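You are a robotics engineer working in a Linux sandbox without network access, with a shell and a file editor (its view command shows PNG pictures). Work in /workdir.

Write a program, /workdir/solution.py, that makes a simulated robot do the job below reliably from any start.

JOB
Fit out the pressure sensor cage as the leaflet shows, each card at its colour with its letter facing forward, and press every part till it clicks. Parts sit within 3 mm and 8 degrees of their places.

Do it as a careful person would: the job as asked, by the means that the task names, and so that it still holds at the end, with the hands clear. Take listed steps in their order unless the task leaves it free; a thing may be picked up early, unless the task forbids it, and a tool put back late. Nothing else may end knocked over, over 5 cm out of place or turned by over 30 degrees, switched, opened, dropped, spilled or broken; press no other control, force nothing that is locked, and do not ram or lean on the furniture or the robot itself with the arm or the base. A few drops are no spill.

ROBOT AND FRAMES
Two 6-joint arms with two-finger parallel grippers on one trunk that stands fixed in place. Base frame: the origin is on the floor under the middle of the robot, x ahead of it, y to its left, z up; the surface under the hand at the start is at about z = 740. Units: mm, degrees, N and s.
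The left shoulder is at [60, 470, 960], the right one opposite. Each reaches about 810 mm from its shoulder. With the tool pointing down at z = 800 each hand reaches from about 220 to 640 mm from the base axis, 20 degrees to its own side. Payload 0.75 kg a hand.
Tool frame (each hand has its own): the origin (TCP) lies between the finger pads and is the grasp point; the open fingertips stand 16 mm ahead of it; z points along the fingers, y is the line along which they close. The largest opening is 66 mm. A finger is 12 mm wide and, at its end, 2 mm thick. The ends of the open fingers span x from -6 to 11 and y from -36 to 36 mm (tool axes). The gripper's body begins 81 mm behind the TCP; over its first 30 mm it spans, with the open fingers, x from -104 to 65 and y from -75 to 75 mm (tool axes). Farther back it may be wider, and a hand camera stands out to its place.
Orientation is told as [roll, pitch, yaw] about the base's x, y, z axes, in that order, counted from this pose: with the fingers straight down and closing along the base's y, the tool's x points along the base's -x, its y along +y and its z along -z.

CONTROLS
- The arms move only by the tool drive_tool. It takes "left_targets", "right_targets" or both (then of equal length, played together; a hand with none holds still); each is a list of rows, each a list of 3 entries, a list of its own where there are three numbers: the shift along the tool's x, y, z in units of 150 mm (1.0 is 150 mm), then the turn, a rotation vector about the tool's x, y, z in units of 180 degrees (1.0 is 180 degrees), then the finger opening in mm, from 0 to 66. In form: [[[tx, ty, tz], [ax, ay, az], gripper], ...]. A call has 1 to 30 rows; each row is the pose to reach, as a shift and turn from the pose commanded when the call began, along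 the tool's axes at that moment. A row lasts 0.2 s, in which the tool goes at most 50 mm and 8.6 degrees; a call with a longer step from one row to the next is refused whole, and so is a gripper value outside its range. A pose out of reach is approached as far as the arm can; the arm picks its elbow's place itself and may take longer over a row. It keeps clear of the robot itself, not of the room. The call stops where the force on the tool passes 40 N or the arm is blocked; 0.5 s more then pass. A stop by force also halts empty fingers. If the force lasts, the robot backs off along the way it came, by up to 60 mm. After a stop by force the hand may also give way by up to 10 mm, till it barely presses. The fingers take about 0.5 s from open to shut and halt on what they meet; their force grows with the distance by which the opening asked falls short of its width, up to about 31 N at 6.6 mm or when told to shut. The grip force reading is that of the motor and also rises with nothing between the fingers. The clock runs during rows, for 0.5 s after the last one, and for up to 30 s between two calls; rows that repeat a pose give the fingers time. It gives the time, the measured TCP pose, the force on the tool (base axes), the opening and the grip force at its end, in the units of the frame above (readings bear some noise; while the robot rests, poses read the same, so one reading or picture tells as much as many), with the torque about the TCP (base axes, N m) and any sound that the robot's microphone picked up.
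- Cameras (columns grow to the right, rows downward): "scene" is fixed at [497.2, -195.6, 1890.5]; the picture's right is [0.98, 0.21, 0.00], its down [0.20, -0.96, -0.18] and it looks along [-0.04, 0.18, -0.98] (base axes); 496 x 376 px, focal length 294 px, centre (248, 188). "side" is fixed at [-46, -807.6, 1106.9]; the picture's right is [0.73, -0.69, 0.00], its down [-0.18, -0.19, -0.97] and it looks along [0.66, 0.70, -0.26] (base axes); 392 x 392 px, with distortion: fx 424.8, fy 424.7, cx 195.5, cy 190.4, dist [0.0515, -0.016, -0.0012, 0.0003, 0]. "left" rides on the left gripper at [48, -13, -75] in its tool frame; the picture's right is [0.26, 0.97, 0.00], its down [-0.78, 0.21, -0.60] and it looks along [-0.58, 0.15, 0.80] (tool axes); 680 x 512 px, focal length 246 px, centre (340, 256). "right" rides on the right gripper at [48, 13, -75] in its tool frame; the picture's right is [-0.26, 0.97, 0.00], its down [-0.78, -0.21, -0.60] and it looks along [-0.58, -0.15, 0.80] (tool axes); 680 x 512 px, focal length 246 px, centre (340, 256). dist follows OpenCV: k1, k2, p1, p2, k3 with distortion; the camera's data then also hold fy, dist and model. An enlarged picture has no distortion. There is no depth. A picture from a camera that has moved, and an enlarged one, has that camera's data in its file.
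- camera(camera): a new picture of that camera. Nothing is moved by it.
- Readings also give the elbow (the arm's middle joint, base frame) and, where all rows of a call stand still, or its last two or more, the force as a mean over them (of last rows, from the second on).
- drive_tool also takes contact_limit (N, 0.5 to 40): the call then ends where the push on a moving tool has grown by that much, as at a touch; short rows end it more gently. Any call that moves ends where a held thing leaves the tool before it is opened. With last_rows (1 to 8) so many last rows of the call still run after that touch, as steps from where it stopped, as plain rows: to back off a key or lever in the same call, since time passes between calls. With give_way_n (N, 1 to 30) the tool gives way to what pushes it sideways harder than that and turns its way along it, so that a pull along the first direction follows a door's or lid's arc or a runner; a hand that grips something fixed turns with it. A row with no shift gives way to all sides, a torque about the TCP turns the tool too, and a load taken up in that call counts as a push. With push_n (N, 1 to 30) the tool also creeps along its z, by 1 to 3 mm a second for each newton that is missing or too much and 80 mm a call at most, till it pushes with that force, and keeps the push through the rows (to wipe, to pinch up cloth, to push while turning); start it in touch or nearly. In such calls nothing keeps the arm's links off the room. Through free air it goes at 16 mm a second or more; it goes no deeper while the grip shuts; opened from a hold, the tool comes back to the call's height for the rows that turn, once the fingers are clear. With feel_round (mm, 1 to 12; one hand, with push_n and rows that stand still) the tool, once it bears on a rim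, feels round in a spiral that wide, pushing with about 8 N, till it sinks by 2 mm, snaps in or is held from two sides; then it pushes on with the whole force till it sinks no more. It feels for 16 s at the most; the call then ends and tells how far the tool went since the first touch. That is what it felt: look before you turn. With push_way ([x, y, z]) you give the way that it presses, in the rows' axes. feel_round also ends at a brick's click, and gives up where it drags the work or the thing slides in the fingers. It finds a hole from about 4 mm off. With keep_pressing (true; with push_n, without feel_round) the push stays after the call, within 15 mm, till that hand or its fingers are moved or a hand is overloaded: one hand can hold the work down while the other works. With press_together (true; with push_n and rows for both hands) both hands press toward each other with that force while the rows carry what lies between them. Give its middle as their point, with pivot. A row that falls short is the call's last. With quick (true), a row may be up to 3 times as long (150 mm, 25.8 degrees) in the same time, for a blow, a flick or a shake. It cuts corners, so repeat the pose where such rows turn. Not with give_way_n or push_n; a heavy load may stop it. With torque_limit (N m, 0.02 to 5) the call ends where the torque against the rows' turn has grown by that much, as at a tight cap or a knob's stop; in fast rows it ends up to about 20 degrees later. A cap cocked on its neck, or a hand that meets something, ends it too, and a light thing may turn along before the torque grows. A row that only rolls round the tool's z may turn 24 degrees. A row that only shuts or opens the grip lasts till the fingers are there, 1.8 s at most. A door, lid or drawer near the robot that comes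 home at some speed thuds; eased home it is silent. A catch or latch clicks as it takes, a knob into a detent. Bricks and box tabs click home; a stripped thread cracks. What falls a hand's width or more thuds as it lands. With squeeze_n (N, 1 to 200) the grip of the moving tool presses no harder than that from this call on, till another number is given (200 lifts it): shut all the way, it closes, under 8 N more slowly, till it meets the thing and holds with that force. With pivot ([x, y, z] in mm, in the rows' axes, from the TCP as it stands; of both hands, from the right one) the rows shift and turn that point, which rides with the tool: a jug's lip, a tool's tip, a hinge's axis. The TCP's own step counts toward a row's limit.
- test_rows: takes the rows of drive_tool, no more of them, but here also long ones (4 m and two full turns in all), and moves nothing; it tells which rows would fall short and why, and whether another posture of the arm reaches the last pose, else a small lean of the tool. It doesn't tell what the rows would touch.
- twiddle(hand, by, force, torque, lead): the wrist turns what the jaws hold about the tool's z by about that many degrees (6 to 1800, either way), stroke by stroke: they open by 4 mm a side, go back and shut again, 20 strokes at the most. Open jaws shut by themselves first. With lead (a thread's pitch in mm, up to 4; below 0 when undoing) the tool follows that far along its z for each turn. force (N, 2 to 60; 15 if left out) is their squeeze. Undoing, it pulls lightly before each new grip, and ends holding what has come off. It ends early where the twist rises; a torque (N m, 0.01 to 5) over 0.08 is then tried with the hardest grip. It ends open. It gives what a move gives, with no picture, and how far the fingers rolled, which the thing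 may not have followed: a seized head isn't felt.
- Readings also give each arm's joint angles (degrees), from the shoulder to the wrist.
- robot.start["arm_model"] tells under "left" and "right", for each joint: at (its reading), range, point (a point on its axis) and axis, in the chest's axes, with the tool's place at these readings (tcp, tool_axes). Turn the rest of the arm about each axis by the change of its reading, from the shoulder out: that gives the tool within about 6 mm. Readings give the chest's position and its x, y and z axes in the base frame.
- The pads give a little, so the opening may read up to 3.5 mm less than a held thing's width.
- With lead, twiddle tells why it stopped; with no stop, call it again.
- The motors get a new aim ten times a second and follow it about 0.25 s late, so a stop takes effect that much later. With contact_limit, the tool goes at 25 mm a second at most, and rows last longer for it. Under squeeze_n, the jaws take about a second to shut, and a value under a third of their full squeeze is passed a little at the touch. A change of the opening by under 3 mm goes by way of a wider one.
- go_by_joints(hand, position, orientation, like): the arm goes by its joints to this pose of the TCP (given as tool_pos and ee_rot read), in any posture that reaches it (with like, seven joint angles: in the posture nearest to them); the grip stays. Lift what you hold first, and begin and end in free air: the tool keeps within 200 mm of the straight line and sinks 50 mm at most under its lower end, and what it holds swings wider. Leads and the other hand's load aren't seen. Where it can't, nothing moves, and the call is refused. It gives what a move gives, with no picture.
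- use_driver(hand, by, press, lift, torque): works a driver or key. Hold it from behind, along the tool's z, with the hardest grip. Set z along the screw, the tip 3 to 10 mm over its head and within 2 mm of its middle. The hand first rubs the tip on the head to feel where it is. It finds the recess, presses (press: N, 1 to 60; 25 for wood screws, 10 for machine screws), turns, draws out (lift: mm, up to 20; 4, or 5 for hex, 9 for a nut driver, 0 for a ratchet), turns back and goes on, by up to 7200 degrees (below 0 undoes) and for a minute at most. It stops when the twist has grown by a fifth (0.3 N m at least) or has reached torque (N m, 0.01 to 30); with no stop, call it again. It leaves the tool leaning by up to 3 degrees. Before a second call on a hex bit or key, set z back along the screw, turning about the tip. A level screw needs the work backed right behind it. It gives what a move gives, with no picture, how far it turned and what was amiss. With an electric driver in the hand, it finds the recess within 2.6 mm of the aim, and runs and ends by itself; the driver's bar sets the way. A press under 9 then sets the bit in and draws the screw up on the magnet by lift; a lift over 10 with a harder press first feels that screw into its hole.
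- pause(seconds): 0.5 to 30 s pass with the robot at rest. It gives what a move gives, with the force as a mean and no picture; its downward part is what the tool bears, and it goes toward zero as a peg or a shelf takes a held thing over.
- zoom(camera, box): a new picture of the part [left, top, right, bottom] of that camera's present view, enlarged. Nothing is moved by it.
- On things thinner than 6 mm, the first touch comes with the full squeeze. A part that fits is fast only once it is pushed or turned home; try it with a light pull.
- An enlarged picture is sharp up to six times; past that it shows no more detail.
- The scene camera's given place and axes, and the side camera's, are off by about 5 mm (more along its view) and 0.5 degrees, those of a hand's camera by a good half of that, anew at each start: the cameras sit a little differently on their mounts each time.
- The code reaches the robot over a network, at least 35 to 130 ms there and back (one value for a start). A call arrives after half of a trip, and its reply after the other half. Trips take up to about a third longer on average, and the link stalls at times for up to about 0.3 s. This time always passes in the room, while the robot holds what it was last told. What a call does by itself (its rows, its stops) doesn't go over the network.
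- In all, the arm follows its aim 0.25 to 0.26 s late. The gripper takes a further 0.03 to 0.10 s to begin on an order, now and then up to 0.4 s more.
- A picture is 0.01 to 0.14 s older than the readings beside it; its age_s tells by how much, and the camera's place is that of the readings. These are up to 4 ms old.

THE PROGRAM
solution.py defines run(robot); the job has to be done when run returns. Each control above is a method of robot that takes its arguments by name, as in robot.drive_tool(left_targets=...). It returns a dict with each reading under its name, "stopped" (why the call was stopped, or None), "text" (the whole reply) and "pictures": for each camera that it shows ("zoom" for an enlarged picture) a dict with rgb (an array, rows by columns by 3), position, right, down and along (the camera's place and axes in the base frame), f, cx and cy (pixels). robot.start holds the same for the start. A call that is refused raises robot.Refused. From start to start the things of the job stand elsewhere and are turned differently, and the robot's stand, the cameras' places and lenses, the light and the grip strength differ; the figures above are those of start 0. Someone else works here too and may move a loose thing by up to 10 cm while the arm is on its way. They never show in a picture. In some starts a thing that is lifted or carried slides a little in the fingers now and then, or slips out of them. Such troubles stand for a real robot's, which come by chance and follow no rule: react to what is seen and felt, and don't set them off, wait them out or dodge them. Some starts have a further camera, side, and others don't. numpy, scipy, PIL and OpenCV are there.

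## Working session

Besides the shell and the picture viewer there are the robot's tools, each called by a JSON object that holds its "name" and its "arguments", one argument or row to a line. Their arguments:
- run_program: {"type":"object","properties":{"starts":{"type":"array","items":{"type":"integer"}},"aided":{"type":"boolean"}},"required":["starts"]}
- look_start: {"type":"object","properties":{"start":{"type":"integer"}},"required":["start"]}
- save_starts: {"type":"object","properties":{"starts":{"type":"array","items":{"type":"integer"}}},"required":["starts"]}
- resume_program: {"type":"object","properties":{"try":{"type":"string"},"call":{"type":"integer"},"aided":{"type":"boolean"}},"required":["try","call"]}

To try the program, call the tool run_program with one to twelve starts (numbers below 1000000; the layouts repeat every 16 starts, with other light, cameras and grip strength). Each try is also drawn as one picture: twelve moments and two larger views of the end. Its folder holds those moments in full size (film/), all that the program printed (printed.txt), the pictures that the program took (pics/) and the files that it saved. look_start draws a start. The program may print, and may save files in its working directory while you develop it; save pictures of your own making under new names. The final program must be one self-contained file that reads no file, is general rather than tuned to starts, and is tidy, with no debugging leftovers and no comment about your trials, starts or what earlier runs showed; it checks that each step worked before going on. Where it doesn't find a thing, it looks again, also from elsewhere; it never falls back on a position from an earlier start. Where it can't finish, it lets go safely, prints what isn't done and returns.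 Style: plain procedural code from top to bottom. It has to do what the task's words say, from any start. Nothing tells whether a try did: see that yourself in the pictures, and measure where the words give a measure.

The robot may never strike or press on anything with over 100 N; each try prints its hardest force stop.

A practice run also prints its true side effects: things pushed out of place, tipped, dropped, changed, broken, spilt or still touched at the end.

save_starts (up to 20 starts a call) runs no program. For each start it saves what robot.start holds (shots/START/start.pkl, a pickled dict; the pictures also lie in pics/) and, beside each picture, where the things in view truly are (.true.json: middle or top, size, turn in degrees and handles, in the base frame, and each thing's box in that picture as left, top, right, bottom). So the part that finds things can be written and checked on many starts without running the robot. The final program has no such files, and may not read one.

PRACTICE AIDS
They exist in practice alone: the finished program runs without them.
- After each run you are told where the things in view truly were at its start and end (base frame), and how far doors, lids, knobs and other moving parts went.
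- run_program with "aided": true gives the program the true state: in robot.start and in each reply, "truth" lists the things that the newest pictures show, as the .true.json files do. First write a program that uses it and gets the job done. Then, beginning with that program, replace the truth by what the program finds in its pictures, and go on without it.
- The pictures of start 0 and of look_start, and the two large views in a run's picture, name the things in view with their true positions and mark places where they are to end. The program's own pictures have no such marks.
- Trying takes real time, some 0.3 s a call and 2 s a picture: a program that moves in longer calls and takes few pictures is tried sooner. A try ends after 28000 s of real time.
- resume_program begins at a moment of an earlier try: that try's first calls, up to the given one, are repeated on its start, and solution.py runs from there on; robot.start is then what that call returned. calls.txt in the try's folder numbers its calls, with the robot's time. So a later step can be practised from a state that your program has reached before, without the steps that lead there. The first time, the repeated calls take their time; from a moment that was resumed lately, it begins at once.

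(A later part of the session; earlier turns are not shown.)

```bash
cd /workdir && cat src/60_look.py src/65_find.py
```

```text
# ---------------------------------------------------------------- looking with a hand

ERROR_SPREAD = np.r_[[2.0] * 6, [5] * 3, [0.5] * 3, [3] * 3, [1] * 3]
BEST_VIEW = unit((-0.27, 0, 0.96))  # from a hand's camera, just past the fingertips


def middle_of(thing, T=None):
    return apply(thing.pose if T is None else T, thing.model["bounds"].mean(0))


def corners_of(thing):
    return apply(thing.pose, thing.model["corners"])


def put(thing, T, sure=True):
    """Notes a thing's pose (None where it is unknown); seated parts go with the cage."""
    thing.pose, thing.sure = T, sure and T is not None
    if T is not None:
        thing.last = middle_of(thing)
    for part in bot.parts if thing is bot.cage else ():
        if part.seated:
            part.pose = None if T is None else T @ part.seat


def zoom_on(camera, lens, points, margin):
    """An enlarged view of the points (base frame) and of margin mm round them."""
    seen = apply(inv(lens["pose"]), points)
    pixels = lens["size"] / 2 + lens["f"] * seen[:, :2] / np.maximum(seen[:, 2:], 20)
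    border = margin * lens["f"] / max(np.median(seen[:, 2]), 20)
    low, high = np.clip([pixels.min(0) - border, pixels.max(0) + border], 0, lens["size"])
    half = lens["size"] * np.clip(np.max((high - low) / lens["size"]), 1 / 6, 1) / 2
    centre = np.clip((low + high) / 2, half, lens["size"] - half)
    box = [int(round(edge)) for edge in np.r_[centre - half, centre + half]]
    reply = ask("camera", camera=camera) if half[0] > 0.45 * lens["size"][0] else ask("zoom", camera=camera, box=box)
    return {**make_view(reply["pictures"].get("zoom") or reply["pictures"][camera]), "pose": lens["pose"], "covers": []}


def hand_view(arm, points, margin):
    view = zoom_on(arm.name, {**LENS, "pose": tool_pose(arm) @ arm.mount}, points, margin)
    view["covers"] = [(finger_model(round(gap_of(arm))), inv(arm.mount))]
    return view


def covers_of(view, thing, T):
    """What may hide the thing at T in the view, as models with their poses in the camera's frame."""
    size = norm(np.ptp(thing.model["bounds"], axis=0)) / 2
    near = [t for t in bot.things if t is not thing and t.pose is not None
            and distances(t.model, apply(inv(t.pose), [middle_of(thing, T)]))[0] < size + 110]
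    return view["covers"] + [(t.model, inv(view["pose"]) @ t.pose) for t in near]


def spread_of(R, shifts, turns):
    """The covariance of a pose with these deviations along and about the axes that R takes it to."""
    both = np.kron(np.eye(2), R[:3, :3])
    return both.T @ np.diag(np.r_[shifts, turns] ** 2) @ both


def refine(view, thing, T, reach, height, lean):
    """Fits the thing from the pose T, whose height (mm) and lean (degrees) are known that well."""
    start, spread = inv(view["pose"]) @ T, spread_of(T, (15, 15, height), (lean, lean, 10))
    fit = fit_pose(view, thing.model, start, start, spread, reach, covers_of(view, thing, T))
    fit.pose = view["pose"] @ fit.pose
    return fit


def fit_resting(view, thing, guesses, span, height=2.0, lean=0.7):
    """Fits a thing that rests like one of the guesses, up to span mm from it."""
    grain = np.clip(span / 25, 0.7, 2.5)
    found = search_pose(view, thing.model, guesses, span, covers_of(view, thing, guesses[0]), grain)
    return refine(view, thing, (found + guesses)[0], 2.5 * grain + 1.5, height, lean)


def turned(thing, T, yaws):
    """The pose turned about the upright through the thing's middle."""
    middle = middle_of(thing, T)
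    return [flat_pose(*middle, yaw) @ pose(-middle) @ T for yaw in yaws]


def measure_mount(arm, picture):
    """Finds how the camera sits on the hand from the open fingertips in its picture."""
    view, given = make_view(picture), inv(MOUNT[arm.name])
    spread = np.diag([1.5, 1.5, 2.5, 0.2, 0.2, 0.2]) ** 2
    starts = [given @ pose(d) for d in product((-3, 0, 3), (-3, 0, 3), (-4, 0, 4))]
    fit = max((fit_pose(view, tip_model(), T, given, spread, 2.5) for T in starts), key=lambda fit: fit.share)
    if fit.share > 0.8:
        arm.mount = inv(fit.pose)
    return fit.share > 0.8


def adjoint(T):
    """Takes a small shift and turn from the frame T to the frame that T is given in."""
    R = T[:3, :3]
    return np.block([[R, np.radians(np.cross(T[:3, 3], R.T).T)], [np.zeros((3, 3)), R]])


def add_sight(arm, thing, T, information):
    """Notes where a big flat thing stood in the hand's picture, and corrects the arm's error by all such notes.

    Gives the worst disagreement among them, in standard deviations.
    """
    seen = inv(tool_pose(arm)) @ T
    covariance = adjoint(seen) @ inv(information + 1e-5 * np.eye(6)) @ adjoint(seen).T + np.diag([0.6] * 3 + [0.15] * 3) ** 2
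    arm.sights.append((read_joints(arm), seen, np.linalg.cholesky(inv(covariance)).T, thing.stay))
    stays = list({id(sight[3]): sight[3] for sight in arm.sights}.values())

    def residuals(x):
        places = {id(stay): place for stay, place in zip(stays, x[18:].reshape(-1, 3))}
        misses = [x[:18] / ERROR_SPREAD] + [(places[id(stay)] - stay.place) / stay.doubt for stay in stays]
        for q, seen, whiten, stay in arm.sights:
            x0, y0, yaw = places[id(stay)]
            misses.append(whiten @ to_six(inv(true_tool(arm, q, x[:18])) @ flat_pose(x0, y0, TABLE, yaw) @ inv(seen)))
        return np.concatenate(misses)

    start = np.concatenate([arm.error] + [stay.place for stay in stays])
    solution = least_squares(residuals, start, loss="soft_l1", f_scale=2, x_scale="jac", max_nfev=6)
    arm.error = solution.x[:18]
    put(thing, tool_pose(arm) @ seen)
    return np.abs(solution.fun).max()


def new_stay(thing, doubt):
    """Begins a time in which the thing stands still, at a place known to within the doubt (mm)."""
    thing.stay = SimpleNamespace(place=np.r_[thing.pose[:2, 3], yaw_of(thing.pose)], doubt=doubt * np.array([1, 1, 0.15]))


def level(T):
    return flat_pose(*T[:2, 3], TABLE, yaw_of(T))


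def tilted(heading, tilt, roll):
    """Tool axes: leaning by the tilt toward the heading, with the camera turned by the roll from behind."""
    return about(2, heading) @ about(1, -tilt) @ about(2, roll) @ DOWN


def heading_to(arm, point):
    return np.degrees(np.arctan2(*(point - arm.shoulder)[1::-1]))


def viewpoint(arm, point, distance, tilt, roll):
    """A tool pose whose camera has the point in good view, leaning more where the arm is too short."""
    for lean in range(tilt, 60, 5):
        R = tilted(heading_to(arm, point), lean, roll * np.sign(arm.shoulder[1]))
        T = pose(point - R @ (arm.mount[:3, 3] + distance * BEST_VIEW), R)
        if span_of(arm, T) < SPAN - 8:
            break
    T = within_reach(arm, T)
    cramped = distance < 400 and room_for(apply(T, carried_points(arm))) < 25
    return viewpoint(arm, point, distance + 30, tilt, roll) if cramped else T


def calibrate(arm, board):
    """Learns the arm's error by looking at its board and at the cage in several postures; tells whether the looks agree."""
    arm.sights, arm.error, misfit = [], np.zeros(18), np.inf
    board = bot.cage if board.pose is None else board
    for thing, distance, tilt, roll in ((board, 370, 5, 0), (board, 330, 25, -60), (board, 330, 15, 75),
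                                        (bot.cage, 300, 15, 110), (bot.cage, 270, 10, 45), (bot.cage, 300, 35, -20)):
        travel(arm, viewpoint(arm, thing.pose[:3, 3], distance, tilt, roll))
        margin, span, height, lean = (20, 25, 5, 1.5) if len(arm.sights) > 2 else (45, 50, 15, 4)
        view = hand_view(arm, corners_of(thing), margin)
        guesses = turned(thing, level(thing.pose), (0, -3, 3, -6, 6))
        fit = fit_resting(view, thing, guesses, span, height, lean)
        if fit.share > 0.6:
            misfit = add_sight(arm, thing, fit.pose, fit.information)
    return len(arm.sights) > 4 and misfit < 7


# ---------------------------------------------------------------- finding things on the table

CELL = 2.0
PLAN = np.dstack([*np.mgrid[190:880:CELL, -660:660:CELL], np.full((345, 660), TABLE + 15)])  # a grid over the table


def scene_view():
    """The scene camera's picture at four times its size, sharp where it shows the table."""
    picture = ask("camera", camera="scene")["pictures"]["scene"]
    axes = Rotation.from_matrix(np.transpose([picture[key] for key in ("right", "down", "along")])).as_matrix()
    camera, (height, width) = pose(picture["position"], axes), picture["rgb"].shape[:2]
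    rgb = cv2.resize(picture["rgb"], None, fx=4, fy=4, interpolation=cv2.INTER_CUBIC)
    tiles = project(make_view(picture), apply(inv(camera), PLAN[15:-25, 30:-30])) * 4 // (width, height)
    for i, j in np.unique(np.clip(tiles, 0, 3).reshape(-1, 2), axis=0).astype(int).tolist():
        box = [i * width // 4, j * height // 4, (i + 1) * width // 4, (j + 1) * height // 4]
        tile = ask("zoom", camera="scene", box=box)["pictures"]["zoom"]["rgb"]
        rgb[j * height:(j + 1) * height, i * width:(i + 1) * width] = cv2.resize(tile, (width, height))
    return {**make_view({"rgb": rgb, **{key: 4 * picture[key] for key in ("f", "cx", "cy")}}), "pose": camera, "covers": []}


def cropped(view, point, radius):
    """The piece of the view within so many mm of the point."""
    seen = apply(inv(view["pose"]), point)
    half = radius * view["f"] / max(seen[2], 30)
    size = view["rgb"].shape[1::-1]
    low = np.clip(project(view, seen) - half, 0, np.subtract(size, 16)).astype(int)
    high = np.clip(project(view, seen) + half, low + 16, size).astype(int)
    return {**view, "rgb": view["rgb"][low[1]:high[1], low[0]:high[0]], "c": view["c"] - low}


def seen_from_above(view):
    """The logarithms of the view's colours on the table's grid, with the table (and what isn't shown) at grey 140."""
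    pixels = project(view, apply(inv(view["pose"]), PLAN)).astype(np.float32)
    plan = cv2.remap(view["rgb"], pixels, None, cv2.INTER_LINEAR, borderMode=cv2.BORDER_REPLICATE)
    shown = np.all((pixels > 0) & (pixels < view["rgb"].shape[1::-1]), axis=2)
    bare = shown.copy()
    for thing in [bot.cage] + bot.boards:
        if thing.pose is not None:
            bare &= ~shadow_of(view, corners_of(thing))
    table = np.median(plan[bare], axis=0) if bare.sum() > 100 else 140
    return np.log(25 + np.where(shown[..., None], plan * 140 / table, 140)).astype(np.float32)


def shadow_of(view, points):
    """The cells of the grid that a body with these corners covers in the view."""
    eye = view["pose"][:3, 3]
    cells = (eye + (points - eye) * (PLAN[0, 0, 2] - eye[2]) / np.minimum(points[:, 2:] - eye[2], -20) - PLAN[0, 0]) / CELL
    mask = np.zeros(PLAN.shape[:2], np.uint8)
    return cv2.fillConvexPoly(mask, cv2.convexHull(cells[:, 1::-1].round().astype(np.int32)), 1) > 0


def busyness(plan):
    """Near 1 where the plan has edges."""
    return np.minimum(cv2.morphologyEx(plan.mean(2), cv2.MORPH_GRADIENT, np.ones((3, 3))) / 0.3, 1)


def leaflet_cells(plan):
    """The leaflet is the busiest stretch of its width at the back of the table."""
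    x, y = PLAN[..., 0], PLAN[..., 1]
    middle = y[0, np.convolve(busyness(plan)[x[:, 0] > 790].mean(0), np.ones(int(450 / CELL)), "same").argmax()]
    return (x > 735) & (np.abs(y - middle) < 215 + 0.2 * (x - 735))


def unexplained(view, thing):
    """For each cell of the grid: 0 where it shows what could be taken for the thing, little where that is likely."""
    free = 1.0 - bot.leaflet

    def dim(T, xs, ys, zs, left):
        free[shadow_of(view, apply(T, list(product(xs, ys, zs))))] *= left

    for other in [bot.cage] + bot.parts:
        if other.pose is not None:
            landing = (other is bot.cage or other.seated) and other.colour != thing.colour and not thing.big
            free[shadow_of(view, corners_of(other))] *= 0.7 * landing
    patches = [(colour, -44, y) for colour, y in SLOT_Y.items()] + [("orange", SLOT_X, SOCKET_Y), ("black", SLOT_X, -SOCKET_Y)]
    for colour, x, y in patches if bot.cage.pose is not None else ():
        dim(bot.cage.pose, (x - 16, x + 16), (y - 16, y + 16), (PLATE_TOP, SOCKET_TOP), 0.2 if colour == thing.colour else 1)
    for board in (b for b in bot.boards if b.pose is not None):
        dim(board.pose, (-118, -103), (-57, 57), [BOARD_TOP], 0.3)
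        dim(board.pose, (-78, -52), (-68, -42), (BOARD_TOP, 26), 0.3 if board.side < 0 else 1)
    for arm in bot.arms if not view["covers"] else ():
        free[shadow_of(view, apply(tool_pose(arm), np.vstack([hand_points(66), hand_points(66) - 120 * Z])))] = 0
    for point, colour in bot.vain_looks:
        dim(pose(point), (-16, 16), (-16, 16), [0], 0.3 if colour == thing.colour else 1)
    return free


def likely_spots(plan, free, thing):
    """Where the plan has patches of the thing's colour: (likeness, point) pairs, the best first."""
    wanted = np.log(np.add(SHADE[thing.colour], 25))
    lighter = plan.mean(2) - wanted.mean()
    tint, wanted = plan - plan.mean(2, keepdims=True), wanted - wanted.mean()
    if norm(wanted) > 0.2:
        paler = np.log(norm(tint, axis=2) / norm(wanted) + 0.01)
        like = np.exp(-(angle_between(tint, wanted) / 20) ** 2 - (paler / 0.75) ** 2 - (lighter / 0.7) ** 2)
    else:
        like = np.exp(-(norm(tint - wanted, axis=2) / 0.22) ** 2 - (lighter / 0.5) ** 2)
    if thing is bot.cage:
        like *= 2 * busyness(plan)
    elif thing.colour == "white":
        narrow, wide = (cv2.morphologyEx(lighter.astype(np.float32), cv2.MORPH_OPEN, np.ones((k, k))) for k in (3, 15))
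        like *= np.clip((narrow - wide - 0.03) / 0.15, 0, 1)
    sides = np.sort(np.ptp(thing.model["bounds"], axis=0)) / CELL
    size = 1.3 * sides[1] if thing.big else sides[:2].mean()
    like = cv2.GaussianBlur(like * free, (0, 0), 0.3 * size)
    peaks = np.argwhere((like == cv2.dilate(like, np.ones((int(1.3 * size),) * 2))) & (like > 0.1))
    spots = [(like[i, j], PLAN[i, j]) for i, j in peaks if PLAN[i, j, 1] * thing.side >= 0]
    return sorted(spots, key=lambda pair: -pair[0])[:10]


def floor_at(point):
    """The height of the table or the board at the point."""
    boards = [board for board in bot.boards if board.pose is not None]
    return TABLE + BOARD_TOP * any(np.all(np.abs(apply(inv(b.pose), point)[:2]) < (121, 131)) for b in boards)


def yaw_step(thing):
    return np.clip(400 / thing.model["radius"], 3, 15)


def recognise(view, thing, spot, span):
    """Fits the thing near the spot in each way that it can rest; gives the likeliest fit."""
    big, eye = thing.big, view["pose"][:3, 3]
    view = cropped(view, spot, span + 1.3 * thing.model["radius"] + 10)
    fits = []
    for rest in thing.rests:
        middle, upright = middle_of(thing, rest), rest[2, 2] > 0.9
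        height = (TABLE if big else floor_at(spot)) + middle[2]
        T = pose(eye + (spot - eye) * (height - eye[2]) / (spot[2] - eye[2]) - middle) @ rest
        sweep = 90 if big else 360 / len(thing.turns) if abs(rest[2, 2]) > 0.9 else 360
        for yaws in np.array_split(np.arange(-sweep / 2, sweep / 2, yaw_step(thing)), 1 + (sweep > 180)):
            fits.append(fit_resting(view, thing, turned(thing, T, yaws), span, 3, 0.4 if big else 2))
            fits[-1].evidence -= 0 if upright else 0.1 * abs(fits[-1].evidence)
    return likeliest(fits)


def ground_behind(view, spot, thing):
    """The point that the view shows at the spot if the thing is left out: on the table or on another thing."""
    eye = view["pose"][:3, 3]
    ray = [spot + (eye - spot) * (z - spot[2]) / (eye[2] - spot[2]) for z in TABLE + np.arange(120, -1, -4)]
    return next(point for point in ray if room_for(point[None], [thing]) < 4)


def recognise_fallen(view, thing, spot, span):
    """Fits the thing near the spot in any attitude, as it may lean on other things; gives the likeliest fit."""
    eye, ground, model = view["pose"][:3, 3], ground_behind(view, spot, thing), thing.model
    if len(thing.turns) > 2:
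        leans, step = [turn(angle * Y) for angle in range(0, 181, 15)], 15
    else:
        leans = [turn(Y * np.degrees(np.arccos(1 - (k + 0.5) / 45))) @ turn(Z * 137.5 * k) for k in range(90)]
        step = max(1.5 * yaw_step(thing), 8)
    guesses = []
    for R in leans:
        T = pose(R=R) @ pose(-model["bounds"].mean(0))
        height = min(-apply(T, model["corners"])[:, 2].min() - 4, 40)
        guesses += turned(thing, pose(ground + (eye - ground) * height / (eye - ground)[2]) @ T, np.arange(0, 360, step))
    view, grain = cropped(view, ground, span + 1.3 * model["radius"] + 10), np.clip(model["radius"] / 25, 1.2, 3)
    fits = [refine(view, thing, T, 3.5 * grain, 15, 12) for T in search_pose(view, model, guesses, span, (), grain)[:60]]
    fits = sorted(fits, key=lambda fit: -fit.evidence)[:8]
    return likeliest(refine(view, thing, fit.pose, reach, 10, 8) for fit in fits for reach in (2 * grain, 4 * grain))


def find_things(view):
    """Gives a pose to each missing thing that the view shows well enough, and hints for where to look closer."""
    plan = seen_from_above(view)
    if bot.leaflet is None:
        bot.leaflet = leaflet_cells(plan)
    missing = [t for t in bot.things if t.pose is None and not t.seated and not any(t is arm.held for arm in bot.arms)]
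    missing.sort(key=lambda thing: thing.colour == "white")
    for _, group in groupby(missing, key=lambda thing: id(thing.model)):
        group, found = list(group), []
        thing = group[0]
        span = 70 if thing.big else 0.3 * min(thing.model["radius"], 70) + 4
        spots = likely_spots(plan, unexplained(view, thing), thing)
        grounds = [ground_behind(view, spot, thing) for _, spot in spots]
        for (like, spot), ground in zip(spots, grounds):
            on_cage = bot.cage.pose is not None and distances(bot.cage.model, apply(inv(bot.cage.pose), [spot]))[0] < 3
            if not on_cage and (len(found) < len(group) or like ** 0.3 > found[len(group) - 1][0]):
                fit = recognise(view, thing, spot, span)
                if fit.share * like ** 0.3 > 0.45:
                    found = sorted(found + [(fit.share * like ** 0.3, fit.pose)], key=lambda pair: -pair[0])
                    found = [a for k, a in enumerate(found)
                             if all(norm(middle_of(thing, a[1]) - middle_of(thing, b[1])) > 17 for b in found[:k])]
        for thing in group:
            ranks = [like / (1 + norm(spot - thing.last) / 250) for like, spot in spots]
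            thing.hints = [grounds[k] + 10 * Z for k in np.argsort(ranks)[::-1][:2]]
        for thing, (_, T) in zip(group, found):
            put(thing, level(T) if thing.big else T, sure=False)
            if thing.big:
                new_stay(thing, 25 if view["covers"] else 3)


def survey():
    """Brings all poses up to date from the scene camera."""
    make_way_for(None)
    view = scene_view()
    for thing in bot.things:
        if thing.pose is not None and not thing.seated:
            piece = cropped(view, middle_of(thing), thing.model["radius"] + 25)
            if fit_resting(piece, thing, [thing.pose], 12).share < 0.5:
                put(thing, None)
    find_things(view)


def go_and_view(point, distance, roll):
    """Takes the nearer empty hand to where it sees the point, and gives that arm."""
    arm = min(bot.arms, key=lambda arm: (arm.held is not None, norm(point - arm.shoulder)))
    make_way_for(arm)
    arm.opening = 66
    travel(arm, viewpoint(arm, point, distance, 5, roll))
    return arm


def inspect(thing, spot):
    """Sees from close by exactly where and how the thing lies; where one look leaves doubt, two have to agree."""
    views, fits = [], []
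    for roll in (0, 120):
        arm = go_and_view(spot, 300 if thing.big else 230, roll)
        views.append(hand_view(arm, [spot], norm(np.ptp(thing.model["bounds"], axis=0)) / 2 + 30))
        fits.append(recognise(views[-1], thing, spot, 25))
        if fits[-1].share > (0.65 if thing.big else 0.82):
            return put(thing, fits[-1].pose)
    fits += [] if thing.big else [recognise_fallen(view, thing, spot, 35) for view in views]
    pairs = [[refine(view, thing, fit.pose, 4, 3, 2) for view in views] for fit in fits]
    one, other = max(pairs, key=lambda pair: pair[0].evidence + pair[1].evidence)
    apart = norm(middle_of(thing, one.pose) - middle_of(thing, other.pose))
    if min(one.share, other.share) > 0.5 and one.share + other.share > 1.25 and apart < 6:
        return put(thing, likeliest([one, other]).pose)
    bot.vain_looks += [] if thing.big else [(spot, thing.colour)]
    put(thing, None)


def search(thing):
    """Looks for a missing thing with the scene camera, then with the hands, outward from where it last was."""
    spots = [np.array([x, y, TABLE]) for x in (290, 470, 650) for y in (-480, -250, 0, 250, 480)]
    spots = sorted(spots, key=lambda spot: norm(spot - thing.last))
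    for spot, roll in [(None, 0), (thing.last, 0), (thing.last, 120)] + [(spot, 0) for spot in spots]:
        if spot is None:
            survey()
        else:
            find_things(hand_view(go_and_view(spot, 330, roll), [spot], 400 if thing.big else 140))
        for hint in () if thing.big else thing.hints:
            if thing.pose is None:
                inspect(thing, hint)
        if thing.pose is not None:
            return


def locate(thing):
    """Makes sure of a thing's pose."""
    for _ in range(4):
        if thing.pose is None:
            search(thing)
        if thing.pose is not None and not thing.sure:
            inspect(thing, thing.last)
        if thing.sure:
            return
    raise Trouble(f"the {thing.name} is not to be found")
```

```bash
cd /workdir && cat src/70_plan.py src/80_handle.py src/85_fit.py
```

```text
# ---------------------------------------------------------------- choosing how to hold and where to set down

SPARE = 12.0  # how much wider than a thing the fingers come at it
RELEASE = 7.0  # how much wider they open to let go of it
STOP_COST = 30.0  # for setting a part down and taking it anew


def holds_on(model, grips):
    """Every way to hold the model: the tool's poses in its frame, the widths and the costs."""
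    holds = []
    for (centre, axis, width, cost), side, angle in product(grips, (1, -1), range(-180, 180, 5)):
        along = turn(axis * angle) @ -Z
        R = np.c_[np.cross(side * axis, along), side * axis, along]
        for depth, extra in ((8, 0), (5, 3), (2.5, 7)):
            T = pose(centre - R @ (3, 0, 16 - depth), R)
            if distances(model, apply(T, hand_points(round(width + 4)))).min() > 1.5:
                holds.append((T, width, cost + extra))
    return [np.array(column) for column in zip(*holds)]


def posture_cost(arm, T):
    q = joints_of(arm, T)
    if abs(q[3]) > 150 or abs(q[5]) > 165 or not 12 < q[4] < 120 or q[2] > 150:
        return np.inf
    tilt = angle_between(T[:3, 2], -Z)
    return (0.1 * tilt + (tilt / 22) ** 2 + 25 * abs(T[2, 1]) + 2 * (q[5] / 110) ** 2 + (q[3] / 70) ** 2
            + 0.25 * max(0, span_of(arm, T) - 570))


def options_at(arm, holds, place, turns, spare, ignored):
    """For each hold on a thing at this place: the cost and the tool's pose, with the best of the thing's turns."""
    poses, widths, _ = holds
    costs, best = np.full(len(poses), np.inf), np.zeros(poses.shape)
    for spin in turns:
        tools = place @ flat_pose(0, 0, 0, spin) @ poses
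        reached = np.maximum(span_of(arm, tools), span_of(arm, pose(30 * Z) @ tools)) < SPAN
        for k in np.flatnonzero(reached & (tools[:, 2, 2] < -0.4) & (np.abs(tools[:, 2, 1]) < 0.55)):
            cost = posture_cost(arm, tools[k])
            if cost < costs[k]:
                room = room_for(apply(tools[k], hand_points(round(widths[k] + spare))), ignored)
                cost += 0.25 * max(0, 8 - room) ** 2 if room > 1.5 else np.inf
            if cost < costs[k]:
                costs[k], best[k] = cost, tools[k]
    return costs, best


def flat_view_cost(tools, seat):
    """A seat that the hand's camera sees at a flat angle is hard to hit."""
    eyes = tools[:, :3, 3] + tools[:, :3, :3] @ (48, 0, -75)
    return np.maximum(angle_between(eyes - seat[:3, 3], Z) - 40, 0) ** 2 / 6


def footprint(thing, T):
    return apply(T, thing.model["corners"]) * (1, 1, 0) + (TABLE + 4) * Z


def free_places(part, now, barred=None):
    """Places on the bare table where the part can wait, upright or lying as it does now: near each arm and between them."""
    grid = np.mgrid[270:520:25, -450:451:25].reshape(2, -1).T
    steady = [rest for rest in part.rests if rest[2, 2] > -0.5]
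    rests = [part.rests[0], min(steady, key=lambda rest: angle_between(rest[2, :3], now[2, :3]))]
    places = []
    for rest in rests[:1 if rests[0] is rests[1] else 2]:
        alike = len(part.turns) if abs(rest[2, 2]) > 0.9 else 1
        for wish, yaw in product(((340, 300), (340, -300), (430, 0)), np.arange(0, 360 / alike, 30)):
            for x, y in grid[np.argsort(norm(grid - wish, axis=1))[:90]]:
                T = flat_pose(x, y, TABLE, yaw) @ rest
                if gap_to_things(footprint(part, T), [part]) > 35 and not (barred and barred(part, T)):
                    places.append(T)
                    break
    return places


def plan_step(part, goal, barred=None):
    """The first move on the cheapest way to the goal: the arm, the hold, its width and both tool poses.

    With barred (a test of a place), the move only takes the part to a place that is not barred.
    """
    def options(place, spare):
        both = [options_at(arm, part.holds, place, part.turns, spare, [part]) for arm in bot.arms]
        return [np.concatenate(column) for column in zip(*both)]

    part.holds = part.holds or holds_on(part.model, part.grips)
    own = np.tile(part.holds[2], len(bot.arms))
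    (taking, tools), places, ends = options(part.pose, SPARE), [goal], [options(goal, RELEASE)]
    ends[0][0] += flat_view_cost(ends[0][1], goal)
    totals = (taking + own + ends[0][0] + (np.inf if barred else 0))[None]
    if totals.min() > STOP_COST + 12:
        places += free_places(part, part.pose, barred)
        ends += [options(place, SPARE) for place in places[1:]]
        costs = np.array([end[0] for end in ends])
        steps = np.array([np.min(costs + own + row, axis=1) for row in costs]) + STOP_COST
        onward = np.r_[0, steps[1:, 0]]
        onward = np.minimum(onward, np.min(steps + onward, axis=1))
        onward = np.r_[np.inf, np.minimum(onward[1:], 999)] if barred else onward
        totals = taking + own + costs + onward[:, None]
    place, k = np.unravel_index(totals.argmin(), totals.shape)
    if not np.isfinite(totals[place, k]):
        return None
    arm, hold = divmod(k, len(part.holds[0]))
    return SimpleNamespace(arm=bot.arms[arm], hold=part.holds[0][hold], width=part.holds[1][hold], final=place == 0,
                           start=tools[k], end=ends[place][1][k], cost=totals[place, k])


# ---------------------------------------------------------------- taking and setting down

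PADS, TIPS = np.array([(3.0, 0, 8), (3.0, 0, 16)])  # the middles of the grip and of the fingertips, in the tool frame


def look_at(arm, thing, span=12, view=None):
    """Corrects the pose of a resting thing from the hand's picture; tells whether it was seen there."""
    view = view or hand_view(arm, corners_of(thing), span + 4)
    if arm.held is not None:
        view = {**view, "covers": view["covers"] + [(arm.held.model, inv(arm.mount) @ arm.hold)]}
    round_part = len(thing.turns) > 2 and abs(thing.pose[2, 2]) > 0.9
    guesses = turned(thing, thing.pose, (0,) if round_part else (0, -4, 4, -8, 8))
    fit = fit_resting(view, thing, guesses, span, lean=1.5)
    if fit.share < 0.75:
        fit = likeliest([fit] + [refine(view, thing, T, 7, *((2, 1.5) if thing.big else (4, 4))) for T in (thing.pose, fit.pose)])
    put(thing, fit.pose if fit.share > 0.55 else thing.pose, sure=fit.share > 0.55)
    return thing.sure


def look_at_held(arm, view=None):
    """Corrects how the part lies between the fingers; tells whether it was seen there."""
    model = arm.held.model
    view = view or hand_view(arm, apply(tool_pose(arm) @ arm.hold, model["corners"]), 10)
    slides = [(0, 0, 0)] + list(product((-6, 0, 6), (-3, 3, 9), range(-30, 31, 10)))
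    best, hold = 0.5, None
    for x, z, angle in slides:
        guess = pose(PADS + (x, 0, z), turn(angle * Y)) @ pose(-PADS) @ arm.hold
        prior, spread = inv(arm.mount) @ guess, spread_of(guess, (3, 0.7, 3), (1.5, 5, 1.5))
        fit = fit_pose(view, model, prior, prior, spread, 4, view["covers"])
        share = fit.share - 0.05 * (z != 0)
        if share > best:
            best, hold = share, arm.mount @ fit.pose
        if z == 0 and share > 0.8:
            break
    arm.hold = arm.hold if hold is None else hold
    return hold is not None


def approach(arm, thing, hold, opening):
    """Looks at the thing from just short of the hold, then brings the open fingers there."""
    make_way_for(arm)
    arm.opening = opening
    for _ in range(3):
        expected = thing.pose @ hold
        travel(arm, within_reach(arm, expected @ pose(-45 * Z)))
        if not look_at(arm, thing):
            raise Trouble(f"the {thing.name} is not where it was")
        goal = thing.pose @ hold
        if norm((goal - expected)[:3, 3]) < 7:
            break
    if span_of(arm, goal) > SPAN + 5:
        raise Trouble(f"the {thing.name} lies too far for this hold")
    thing.sure = False
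    move(arm, goal @ pose(-16 * Z), speed=90)
    settle(arm, goal @ pose(-16 * Z), 16 * Z, 1.5, 3, tries=3)
    move(arm, goal, speed=50)
    if not settle(arm, goal, PADS, 1.2, 1.2, tries=4) and norm(miss_of(arm, goal, PADS)) > 4:
        back_off(arm)
        raise Trouble(f"the fingers did not get round the {thing.name}")


def back_off(arm, start=None):
    move(arm, within_reach(arm, (tool_pose(arm) if start is None else start) @ pose(-45 * Z)), speed=100)


def let_go(arm, spare):
    """Opens the fingers by at least so much, and more where there is room, and draws them back."""
    T, part, arm.held = tool_pose(arm), arm.held, None
    roomy = [more for more in (14, 10) if room_for(apply(T, hand_points(round(arm.width + more))), [part]) > 4]
    set_opening(arm, min(66, arm.width + max(roomy + [spare])))
    back_off(arm, T)


def grip(arm, thing, hold, width):
    approach(arm, thing, hold, width + SPARE)
    arm.width = width
    set_opening(arm, 0, rows=4)
    if not -4 < gap_of(arm) - width < 2:
        let_go(arm, SPARE + max(0, gap_of(arm) - width))
        raise Trouble(f"the fingers missed the {thing.name}")


def take(part, step):
    """Grips and lifts the part as the step says; gives the pose in which the step leaves the part."""
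    arm = step.arm
    grip(arm, part, inv(part.pose) @ step.start, step.width)
    arm.held, arm.hold, arm.origin = part, inv(step.hold), (part.pose, tool_pose(arm))
    put(part, None)
    move(arm, within_reach(arm, pose(24 * Z) @ tool_pose(arm)), speed=80)
    return step.end @ arm.hold


def option_for(arm, place, spare):
    """The cost and the tool's pose for bringing the held part to the place."""
    costs, tools = options_at(arm, (inv(arm.hold)[None], [arm.width], None), place, arm.held.turns, spare, [arm.held])
    return costs[0], tools[0]


def suited(arm, place, planned, spare):
    """The place, turned anew if the tool can't come to it as planned any more."""
    change = to_six(inv(planned) @ place @ inv(arm.hold))
    if norm(change[:3]) < 12 and norm(change[3:]) < 7:
        return place
    cost, tool = option_for(arm, place, spare)
    if not np.isfinite(cost):
        raise Trouble(f"the {arm.held.name} has to be taken anew")
    return tool @ arm.hold


def set_down(arm, place, goal):
    """Lowers the held part onto the table, with the tool near the goal, and lets go of it."""
    part = arm.held
    middle = apply(inv(goal), middle_of(part, place))
    travel(arm, pose(5 * Z) @ goal, speed=120)
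    settle(arm, pose(5 * Z) @ goal, middle, 3, 3, tries=2)
    for _ in range(6):
        if dip(arm, middle, 5) < 1 and miss_of(arm, goal, middle)[2] < 3:
            break
    put(part, pose(miss_of(arm, goal, middle) * (1, 1, 0)) @ place, sure=False)
    let_go(arm, SPARE + 4)
    look_at(arm, part)


def stage(arm, place):
    """Carries the held part to a place where it can wait or be taken anew."""
    planned = place @ inv(arm.hold)
    travel(arm, within_reach(arm, pose(25 * Z) @ planned))
    look_at_held(arm)
    place = suited(arm, place, planned, SPARE)
    set_down(arm, place, place @ inv(arm.hold))


def fitted():
    return [part for part in bot.parts if part.seated]


def leave_in_seat(arm):
    part = arm.held
    put(part, None if bot.cage.pose is None else bot.cage.pose @ part.seat)
    part.seated = True
    push(arm, arm.hold[:3, 3], -1.5 * Z)
    let_go(arm, RELEASE)


def free_hand(arm):
    """Ends whatever hold the hand has: a part that has not clicked goes onto a free place, or back where it was."""
    part = arm.held
    if part is not None and bot.latches > len(fitted()):
        arm.width = gap_of(arm)
        leave_in_seat(arm)
    elif part is not None and gap_of(arm) > 2.5:
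        arm.width = gap_of(arm)
        look_at_held(arm)
        options = [option_for(arm, place, SPARE) for place in free_places(part, tool_pose(arm) @ arm.hold)]
        cost, goal = min(options + [(1e9, None)], key=lambda option: option[0])
        set_down(arm, *(arm.origin if goal is None else (goal @ arm.hold, goal)))
    elif part is not None:
        part.last = tool_pose(arm)[:3, 3] * (1, 1, 0) + TABLE * Z
        arm.held = None
        set_opening(arm, SPARE)
    elif arm.opening == 0:
        let_go(arm, RELEASE)


# ---------------------------------------------------------------- fitting a part


def line_up(arm, spin):
    """Brings the held part over its seat, looking at it and at the cage on the way down; gives the seat's pose."""
    part, cage = arm.held, bot.cage
    top = max(corners_of(thing)[:, 2].max() for thing in bot.things if thing is cage or thing.seated)
    high = top + 16 > (cage.pose @ part.seat)[2, 3] + part.depth + 22
    for _ in range(5):
        seat = cage.pose @ part.seat @ spin
        planned = seat @ inv(arm.hold)
        travel(arm, within_reach(arm, pose(Z * (top + 16 - seat[2, 3] if high else part.depth + 14)) @ planned))
        view = hand_view(arm, np.vstack([corners_of(cage), apply(tool_pose(arm) @ arm.hold, part.model["corners"])]), 14)
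        if not look_at_held(arm, view if high else None):
            raise Trouble(f"the {part.name} is not seen between the fingers")
        seen = look_at(arm, cage, view=view)
        locate(cage)
        make_way_for(arm)
        seat = suited(arm, cage.pose @ part.seat @ spin, planned, RELEASE - 3)
        spin = inv(cage.pose @ part.seat) @ seat
        steady = seen and norm((seat @ inv(arm.hold) - planned)[:3, 3]) < 8
        if steady and not high:
            return seat
        high = not steady
    raise Trouble(f"the {part.name} does not come to rest over its seat")


def rub(arm, foot):
    """Slides the foot round on the rim under the light push that it has; the arm gives more across than along itself."""
    q, along = read_joints(arm), unit((tool_pose(arm)[:3, 3] - arm.shoulder) * (1, 1, 0))
    J = jacobian(arm, q, apply(tool_of(arm, q), foot))
    shifts = [size * (3 * np.cos(a) * along + 6 * np.sin(a) * np.cross(Z, along))
              for size, a in zip(np.r_[np.linspace(0.5, 1, 11), 0], np.arange(12) * np.pi / 3)]
    drive(arm, [arm.aim + np.linalg.lstsq(J, np.r_[shift, 0, 0, 0], rcond=1e-3)[0] for shift in shifts], free=False)


def enter(arm, rim, reach):
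    """Dips the held part into its seat; rim is the tool's pose at the first touch. Tells whether it went in."""
    foot = arm.hold[:3, 3]
    arc = arc_of(arm, foot) / arc_of(arm, foot)[2]
    move(arm, pose(3.5 * arc) @ rim, speed=60, rest=0)
    for _ in range(5):
        miss, twist = miss_of(arm, rim, foot), turn_of(tool_pose(arm) @ inv(rim))
        if norm(miss - miss[2] * arc) + abs(np.radians(twist[2])) * reach < 0.8 and 1.8 < miss[2] < 6.5:
            break
        nudge(arm, pose(3.5 * arc) @ rim, foot)
    rubbed = False
    for depth in (5.5, 5, 6, 6, 6):
        sank, height = dip(arm, foot, depth), miss_of(arm, rim, foot)[2]
        stalled = sank < 0.7 and height < 2.5
        if height < -2.8 or (stalled and rubbed):
            break
        if stalled:
            rub(arm, foot)
            rubbed = True
    return miss_of(arm, rim, foot)[2] < -2.8


def press_home(arm, home, latches):
    """Eases the part down to its latch, then gives it firm pushes, as it latches deepest at speed."""
    foot = arm.hold[:3, 3]
    if miss_of(arm, home, foot)[2] > 9:
        move(arm, pose(miss_of(arm, home, foot) * (0.5, 0.5, 0) + 5.5 * Z) @ home, speed=40, free=False)
    for force in (7, 11):
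        if miss_of(arm, home, foot)[2] > 9.5 and bot.latches == latches:
            push(arm, foot, -force * Z)
    for more in (0, 4):
        if miss_of(arm, home, foot)[2] < 9.5 and bot.latches == latches:
            push(arm, foot, -(arm.held.force + more) * Z)


def stands_in_seat(part, T):
    seen = inv(bot.cage.pose @ part.seat) @ T
    return norm(seen[:2, 3]) < 3 and seen[2, 3] < min(9, part.depth - 3) and angle_between(seen[:3, 2], Z) < 8


def lift_out(arm, home):
    foot = arm.hold[:3, 3]
    push(arm, foot, 0 * Z)
    for more in (8, 16, 26):
        if miss_of(arm, home, foot)[2] < arm.held.depth + 3:
            move(arm, pose((arm.held.depth + more) * Z) @ home, speed=50, free=False)


def thumb(part, force):
    """Presses on the top of a part in its seat with the shut fingertips, which leaves it free to settle."""
    axis = np.outer(np.arange(0, 80, 0.2), Z)
    top = axis[distances(part.model, axis) < 0][-1]
    holds = np.array([pose(top + 3 * Z, tilted(heading, tilt, 0)) @ pose(-TIPS)
                      for heading in range(0, 360, 30) for tilt in range(0, 45, 10)])
    locate(bot.cage)
    place = bot.cage.pose @ part.seat
    costs = [options_at(arm, (holds, [3] * len(holds), None), place, [0], 0, [part])[0] for arm in bot.arms]
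    side, k = np.unravel_index(np.argmin(costs), np.shape(costs))
    if np.isfinite(costs[side][k]):
        arm = bot.arms[side]
        approach(arm, part, holds[k], 3)
        above = tool_pose(arm)
        push(arm, TIPS, -force * Z)
        push(arm, TIPS, 0 * Z)
        back_off(arm, above)


def finish_seat(arm, latches):
    """Lets go of the part in its seat; where no click is heard to hold, presses it with the fingertips."""
    part, clicked = arm.held, bot.latches > latches
    leave_in_seat(arm)
    if bot.latches <= latches:
        part.seated = clicked or (look_at(arm, part, 8) and stands_in_seat(part, part.pose))
    for more in (0, 4, 8):
        if part.seated and bot.latches <= latches:
            thumb(part, part.force + more)
    part.seated = bot.latches > latches


def fit_in(arm, place):
    """Puts the held part into its seat, feeling for it in a widening spiral, and presses it home."""
    part, latches, next_look = arm.held, bot.latches, 0
    reach = 0 if len(part.turns) > 2 else part.model["bounds"][1, :2].max()
    for k in range(16):
        if k >= next_look:
            place, next_look = line_up(arm, pose(R=(inv(bot.cage.pose @ part.seat) @ place)[:3, :3])), k + 4
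        size = 0.6 * np.sqrt(max(k - 1, 0))
        twist = np.degrees(0.6 * size * np.sin(1.7 * k) / reach) if reach else 0
        home = place @ flat_pose(size * np.cos(2.4 * k), size * np.sin(2.4 * k), 0, twist) @ inv(arm.hold)
        entered = enter(arm, pose(part.depth * place[:3, 2]) @ home, reach)
        if entered:
            press_home(arm, home, latches)
        if bot.latches > latches or (entered and look_at_held(arm) and look_at(arm, bot.cage)
                                     and stands_in_seat(part, tool_pose(arm) @ arm.hold)):
            return finish_seat(arm, latches)
        if entered or miss_of(arm, home, arm.hold[:3, 3])[2] > part.depth + 2.5 or k == 15:
            lift_out(arm, home)
            next_look = 0
    raise Trouble(f"the {part.name} does not go in")


def secure():
    """Presses the fitted parts again, the lock bar first, while a latch is known to have let go."""
    for part in sorted(fitted()[::-1], key=lambda part: part.name != "lock bar"):
        for more in (0, 4) if part.name == "lock bar" else (0,):
            if bot.latches < len(fitted()):
                thumb(part, part.force + more)
    return True


def move_aside(part, barred):
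    """Takes a loose part to a place that is not barred; tells whether there was a way."""
    step = plan_step(part, bot.work @ part.seat, barred)
    if step is not None:
        stage(step.arm, take(part, step))
    return step is not None


def make_room(part):
    """Takes away the nearest loose part that may keep the fingers from this one."""
    def near(other, T):
        return distances(part.model, apply(inv(part.pose) @ T, other.model["corners"])).min()

    others = [other for other in bot.parts if other is not part and not other.seated and other.pose is not None]
    for other in sorted(others, key=lambda other: near(other, other.pose)):
        if near(other, other.pose) < 60:
            locate(other)
            if part.pose is None or move_aside(other, lambda other, T: near(other, T) < 90):
                return
    put(part, None)
    raise Trouble(f"there is no way to take the {part.name}")


def advance(part):
    """Makes one move toward the part's seat; tells whether the part is seated."""
    if part.seated:
        return True
    locate(bot.cage)
    locate(part)
    step = plan_step(part, bot.cage.pose @ part.seat)
    if step is None:
        make_room(part)
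    elif step.final:
        fit_in(step.arm, take(part, step))
    else:
        stage(step.arm, take(part, step))
    return part.seated
```

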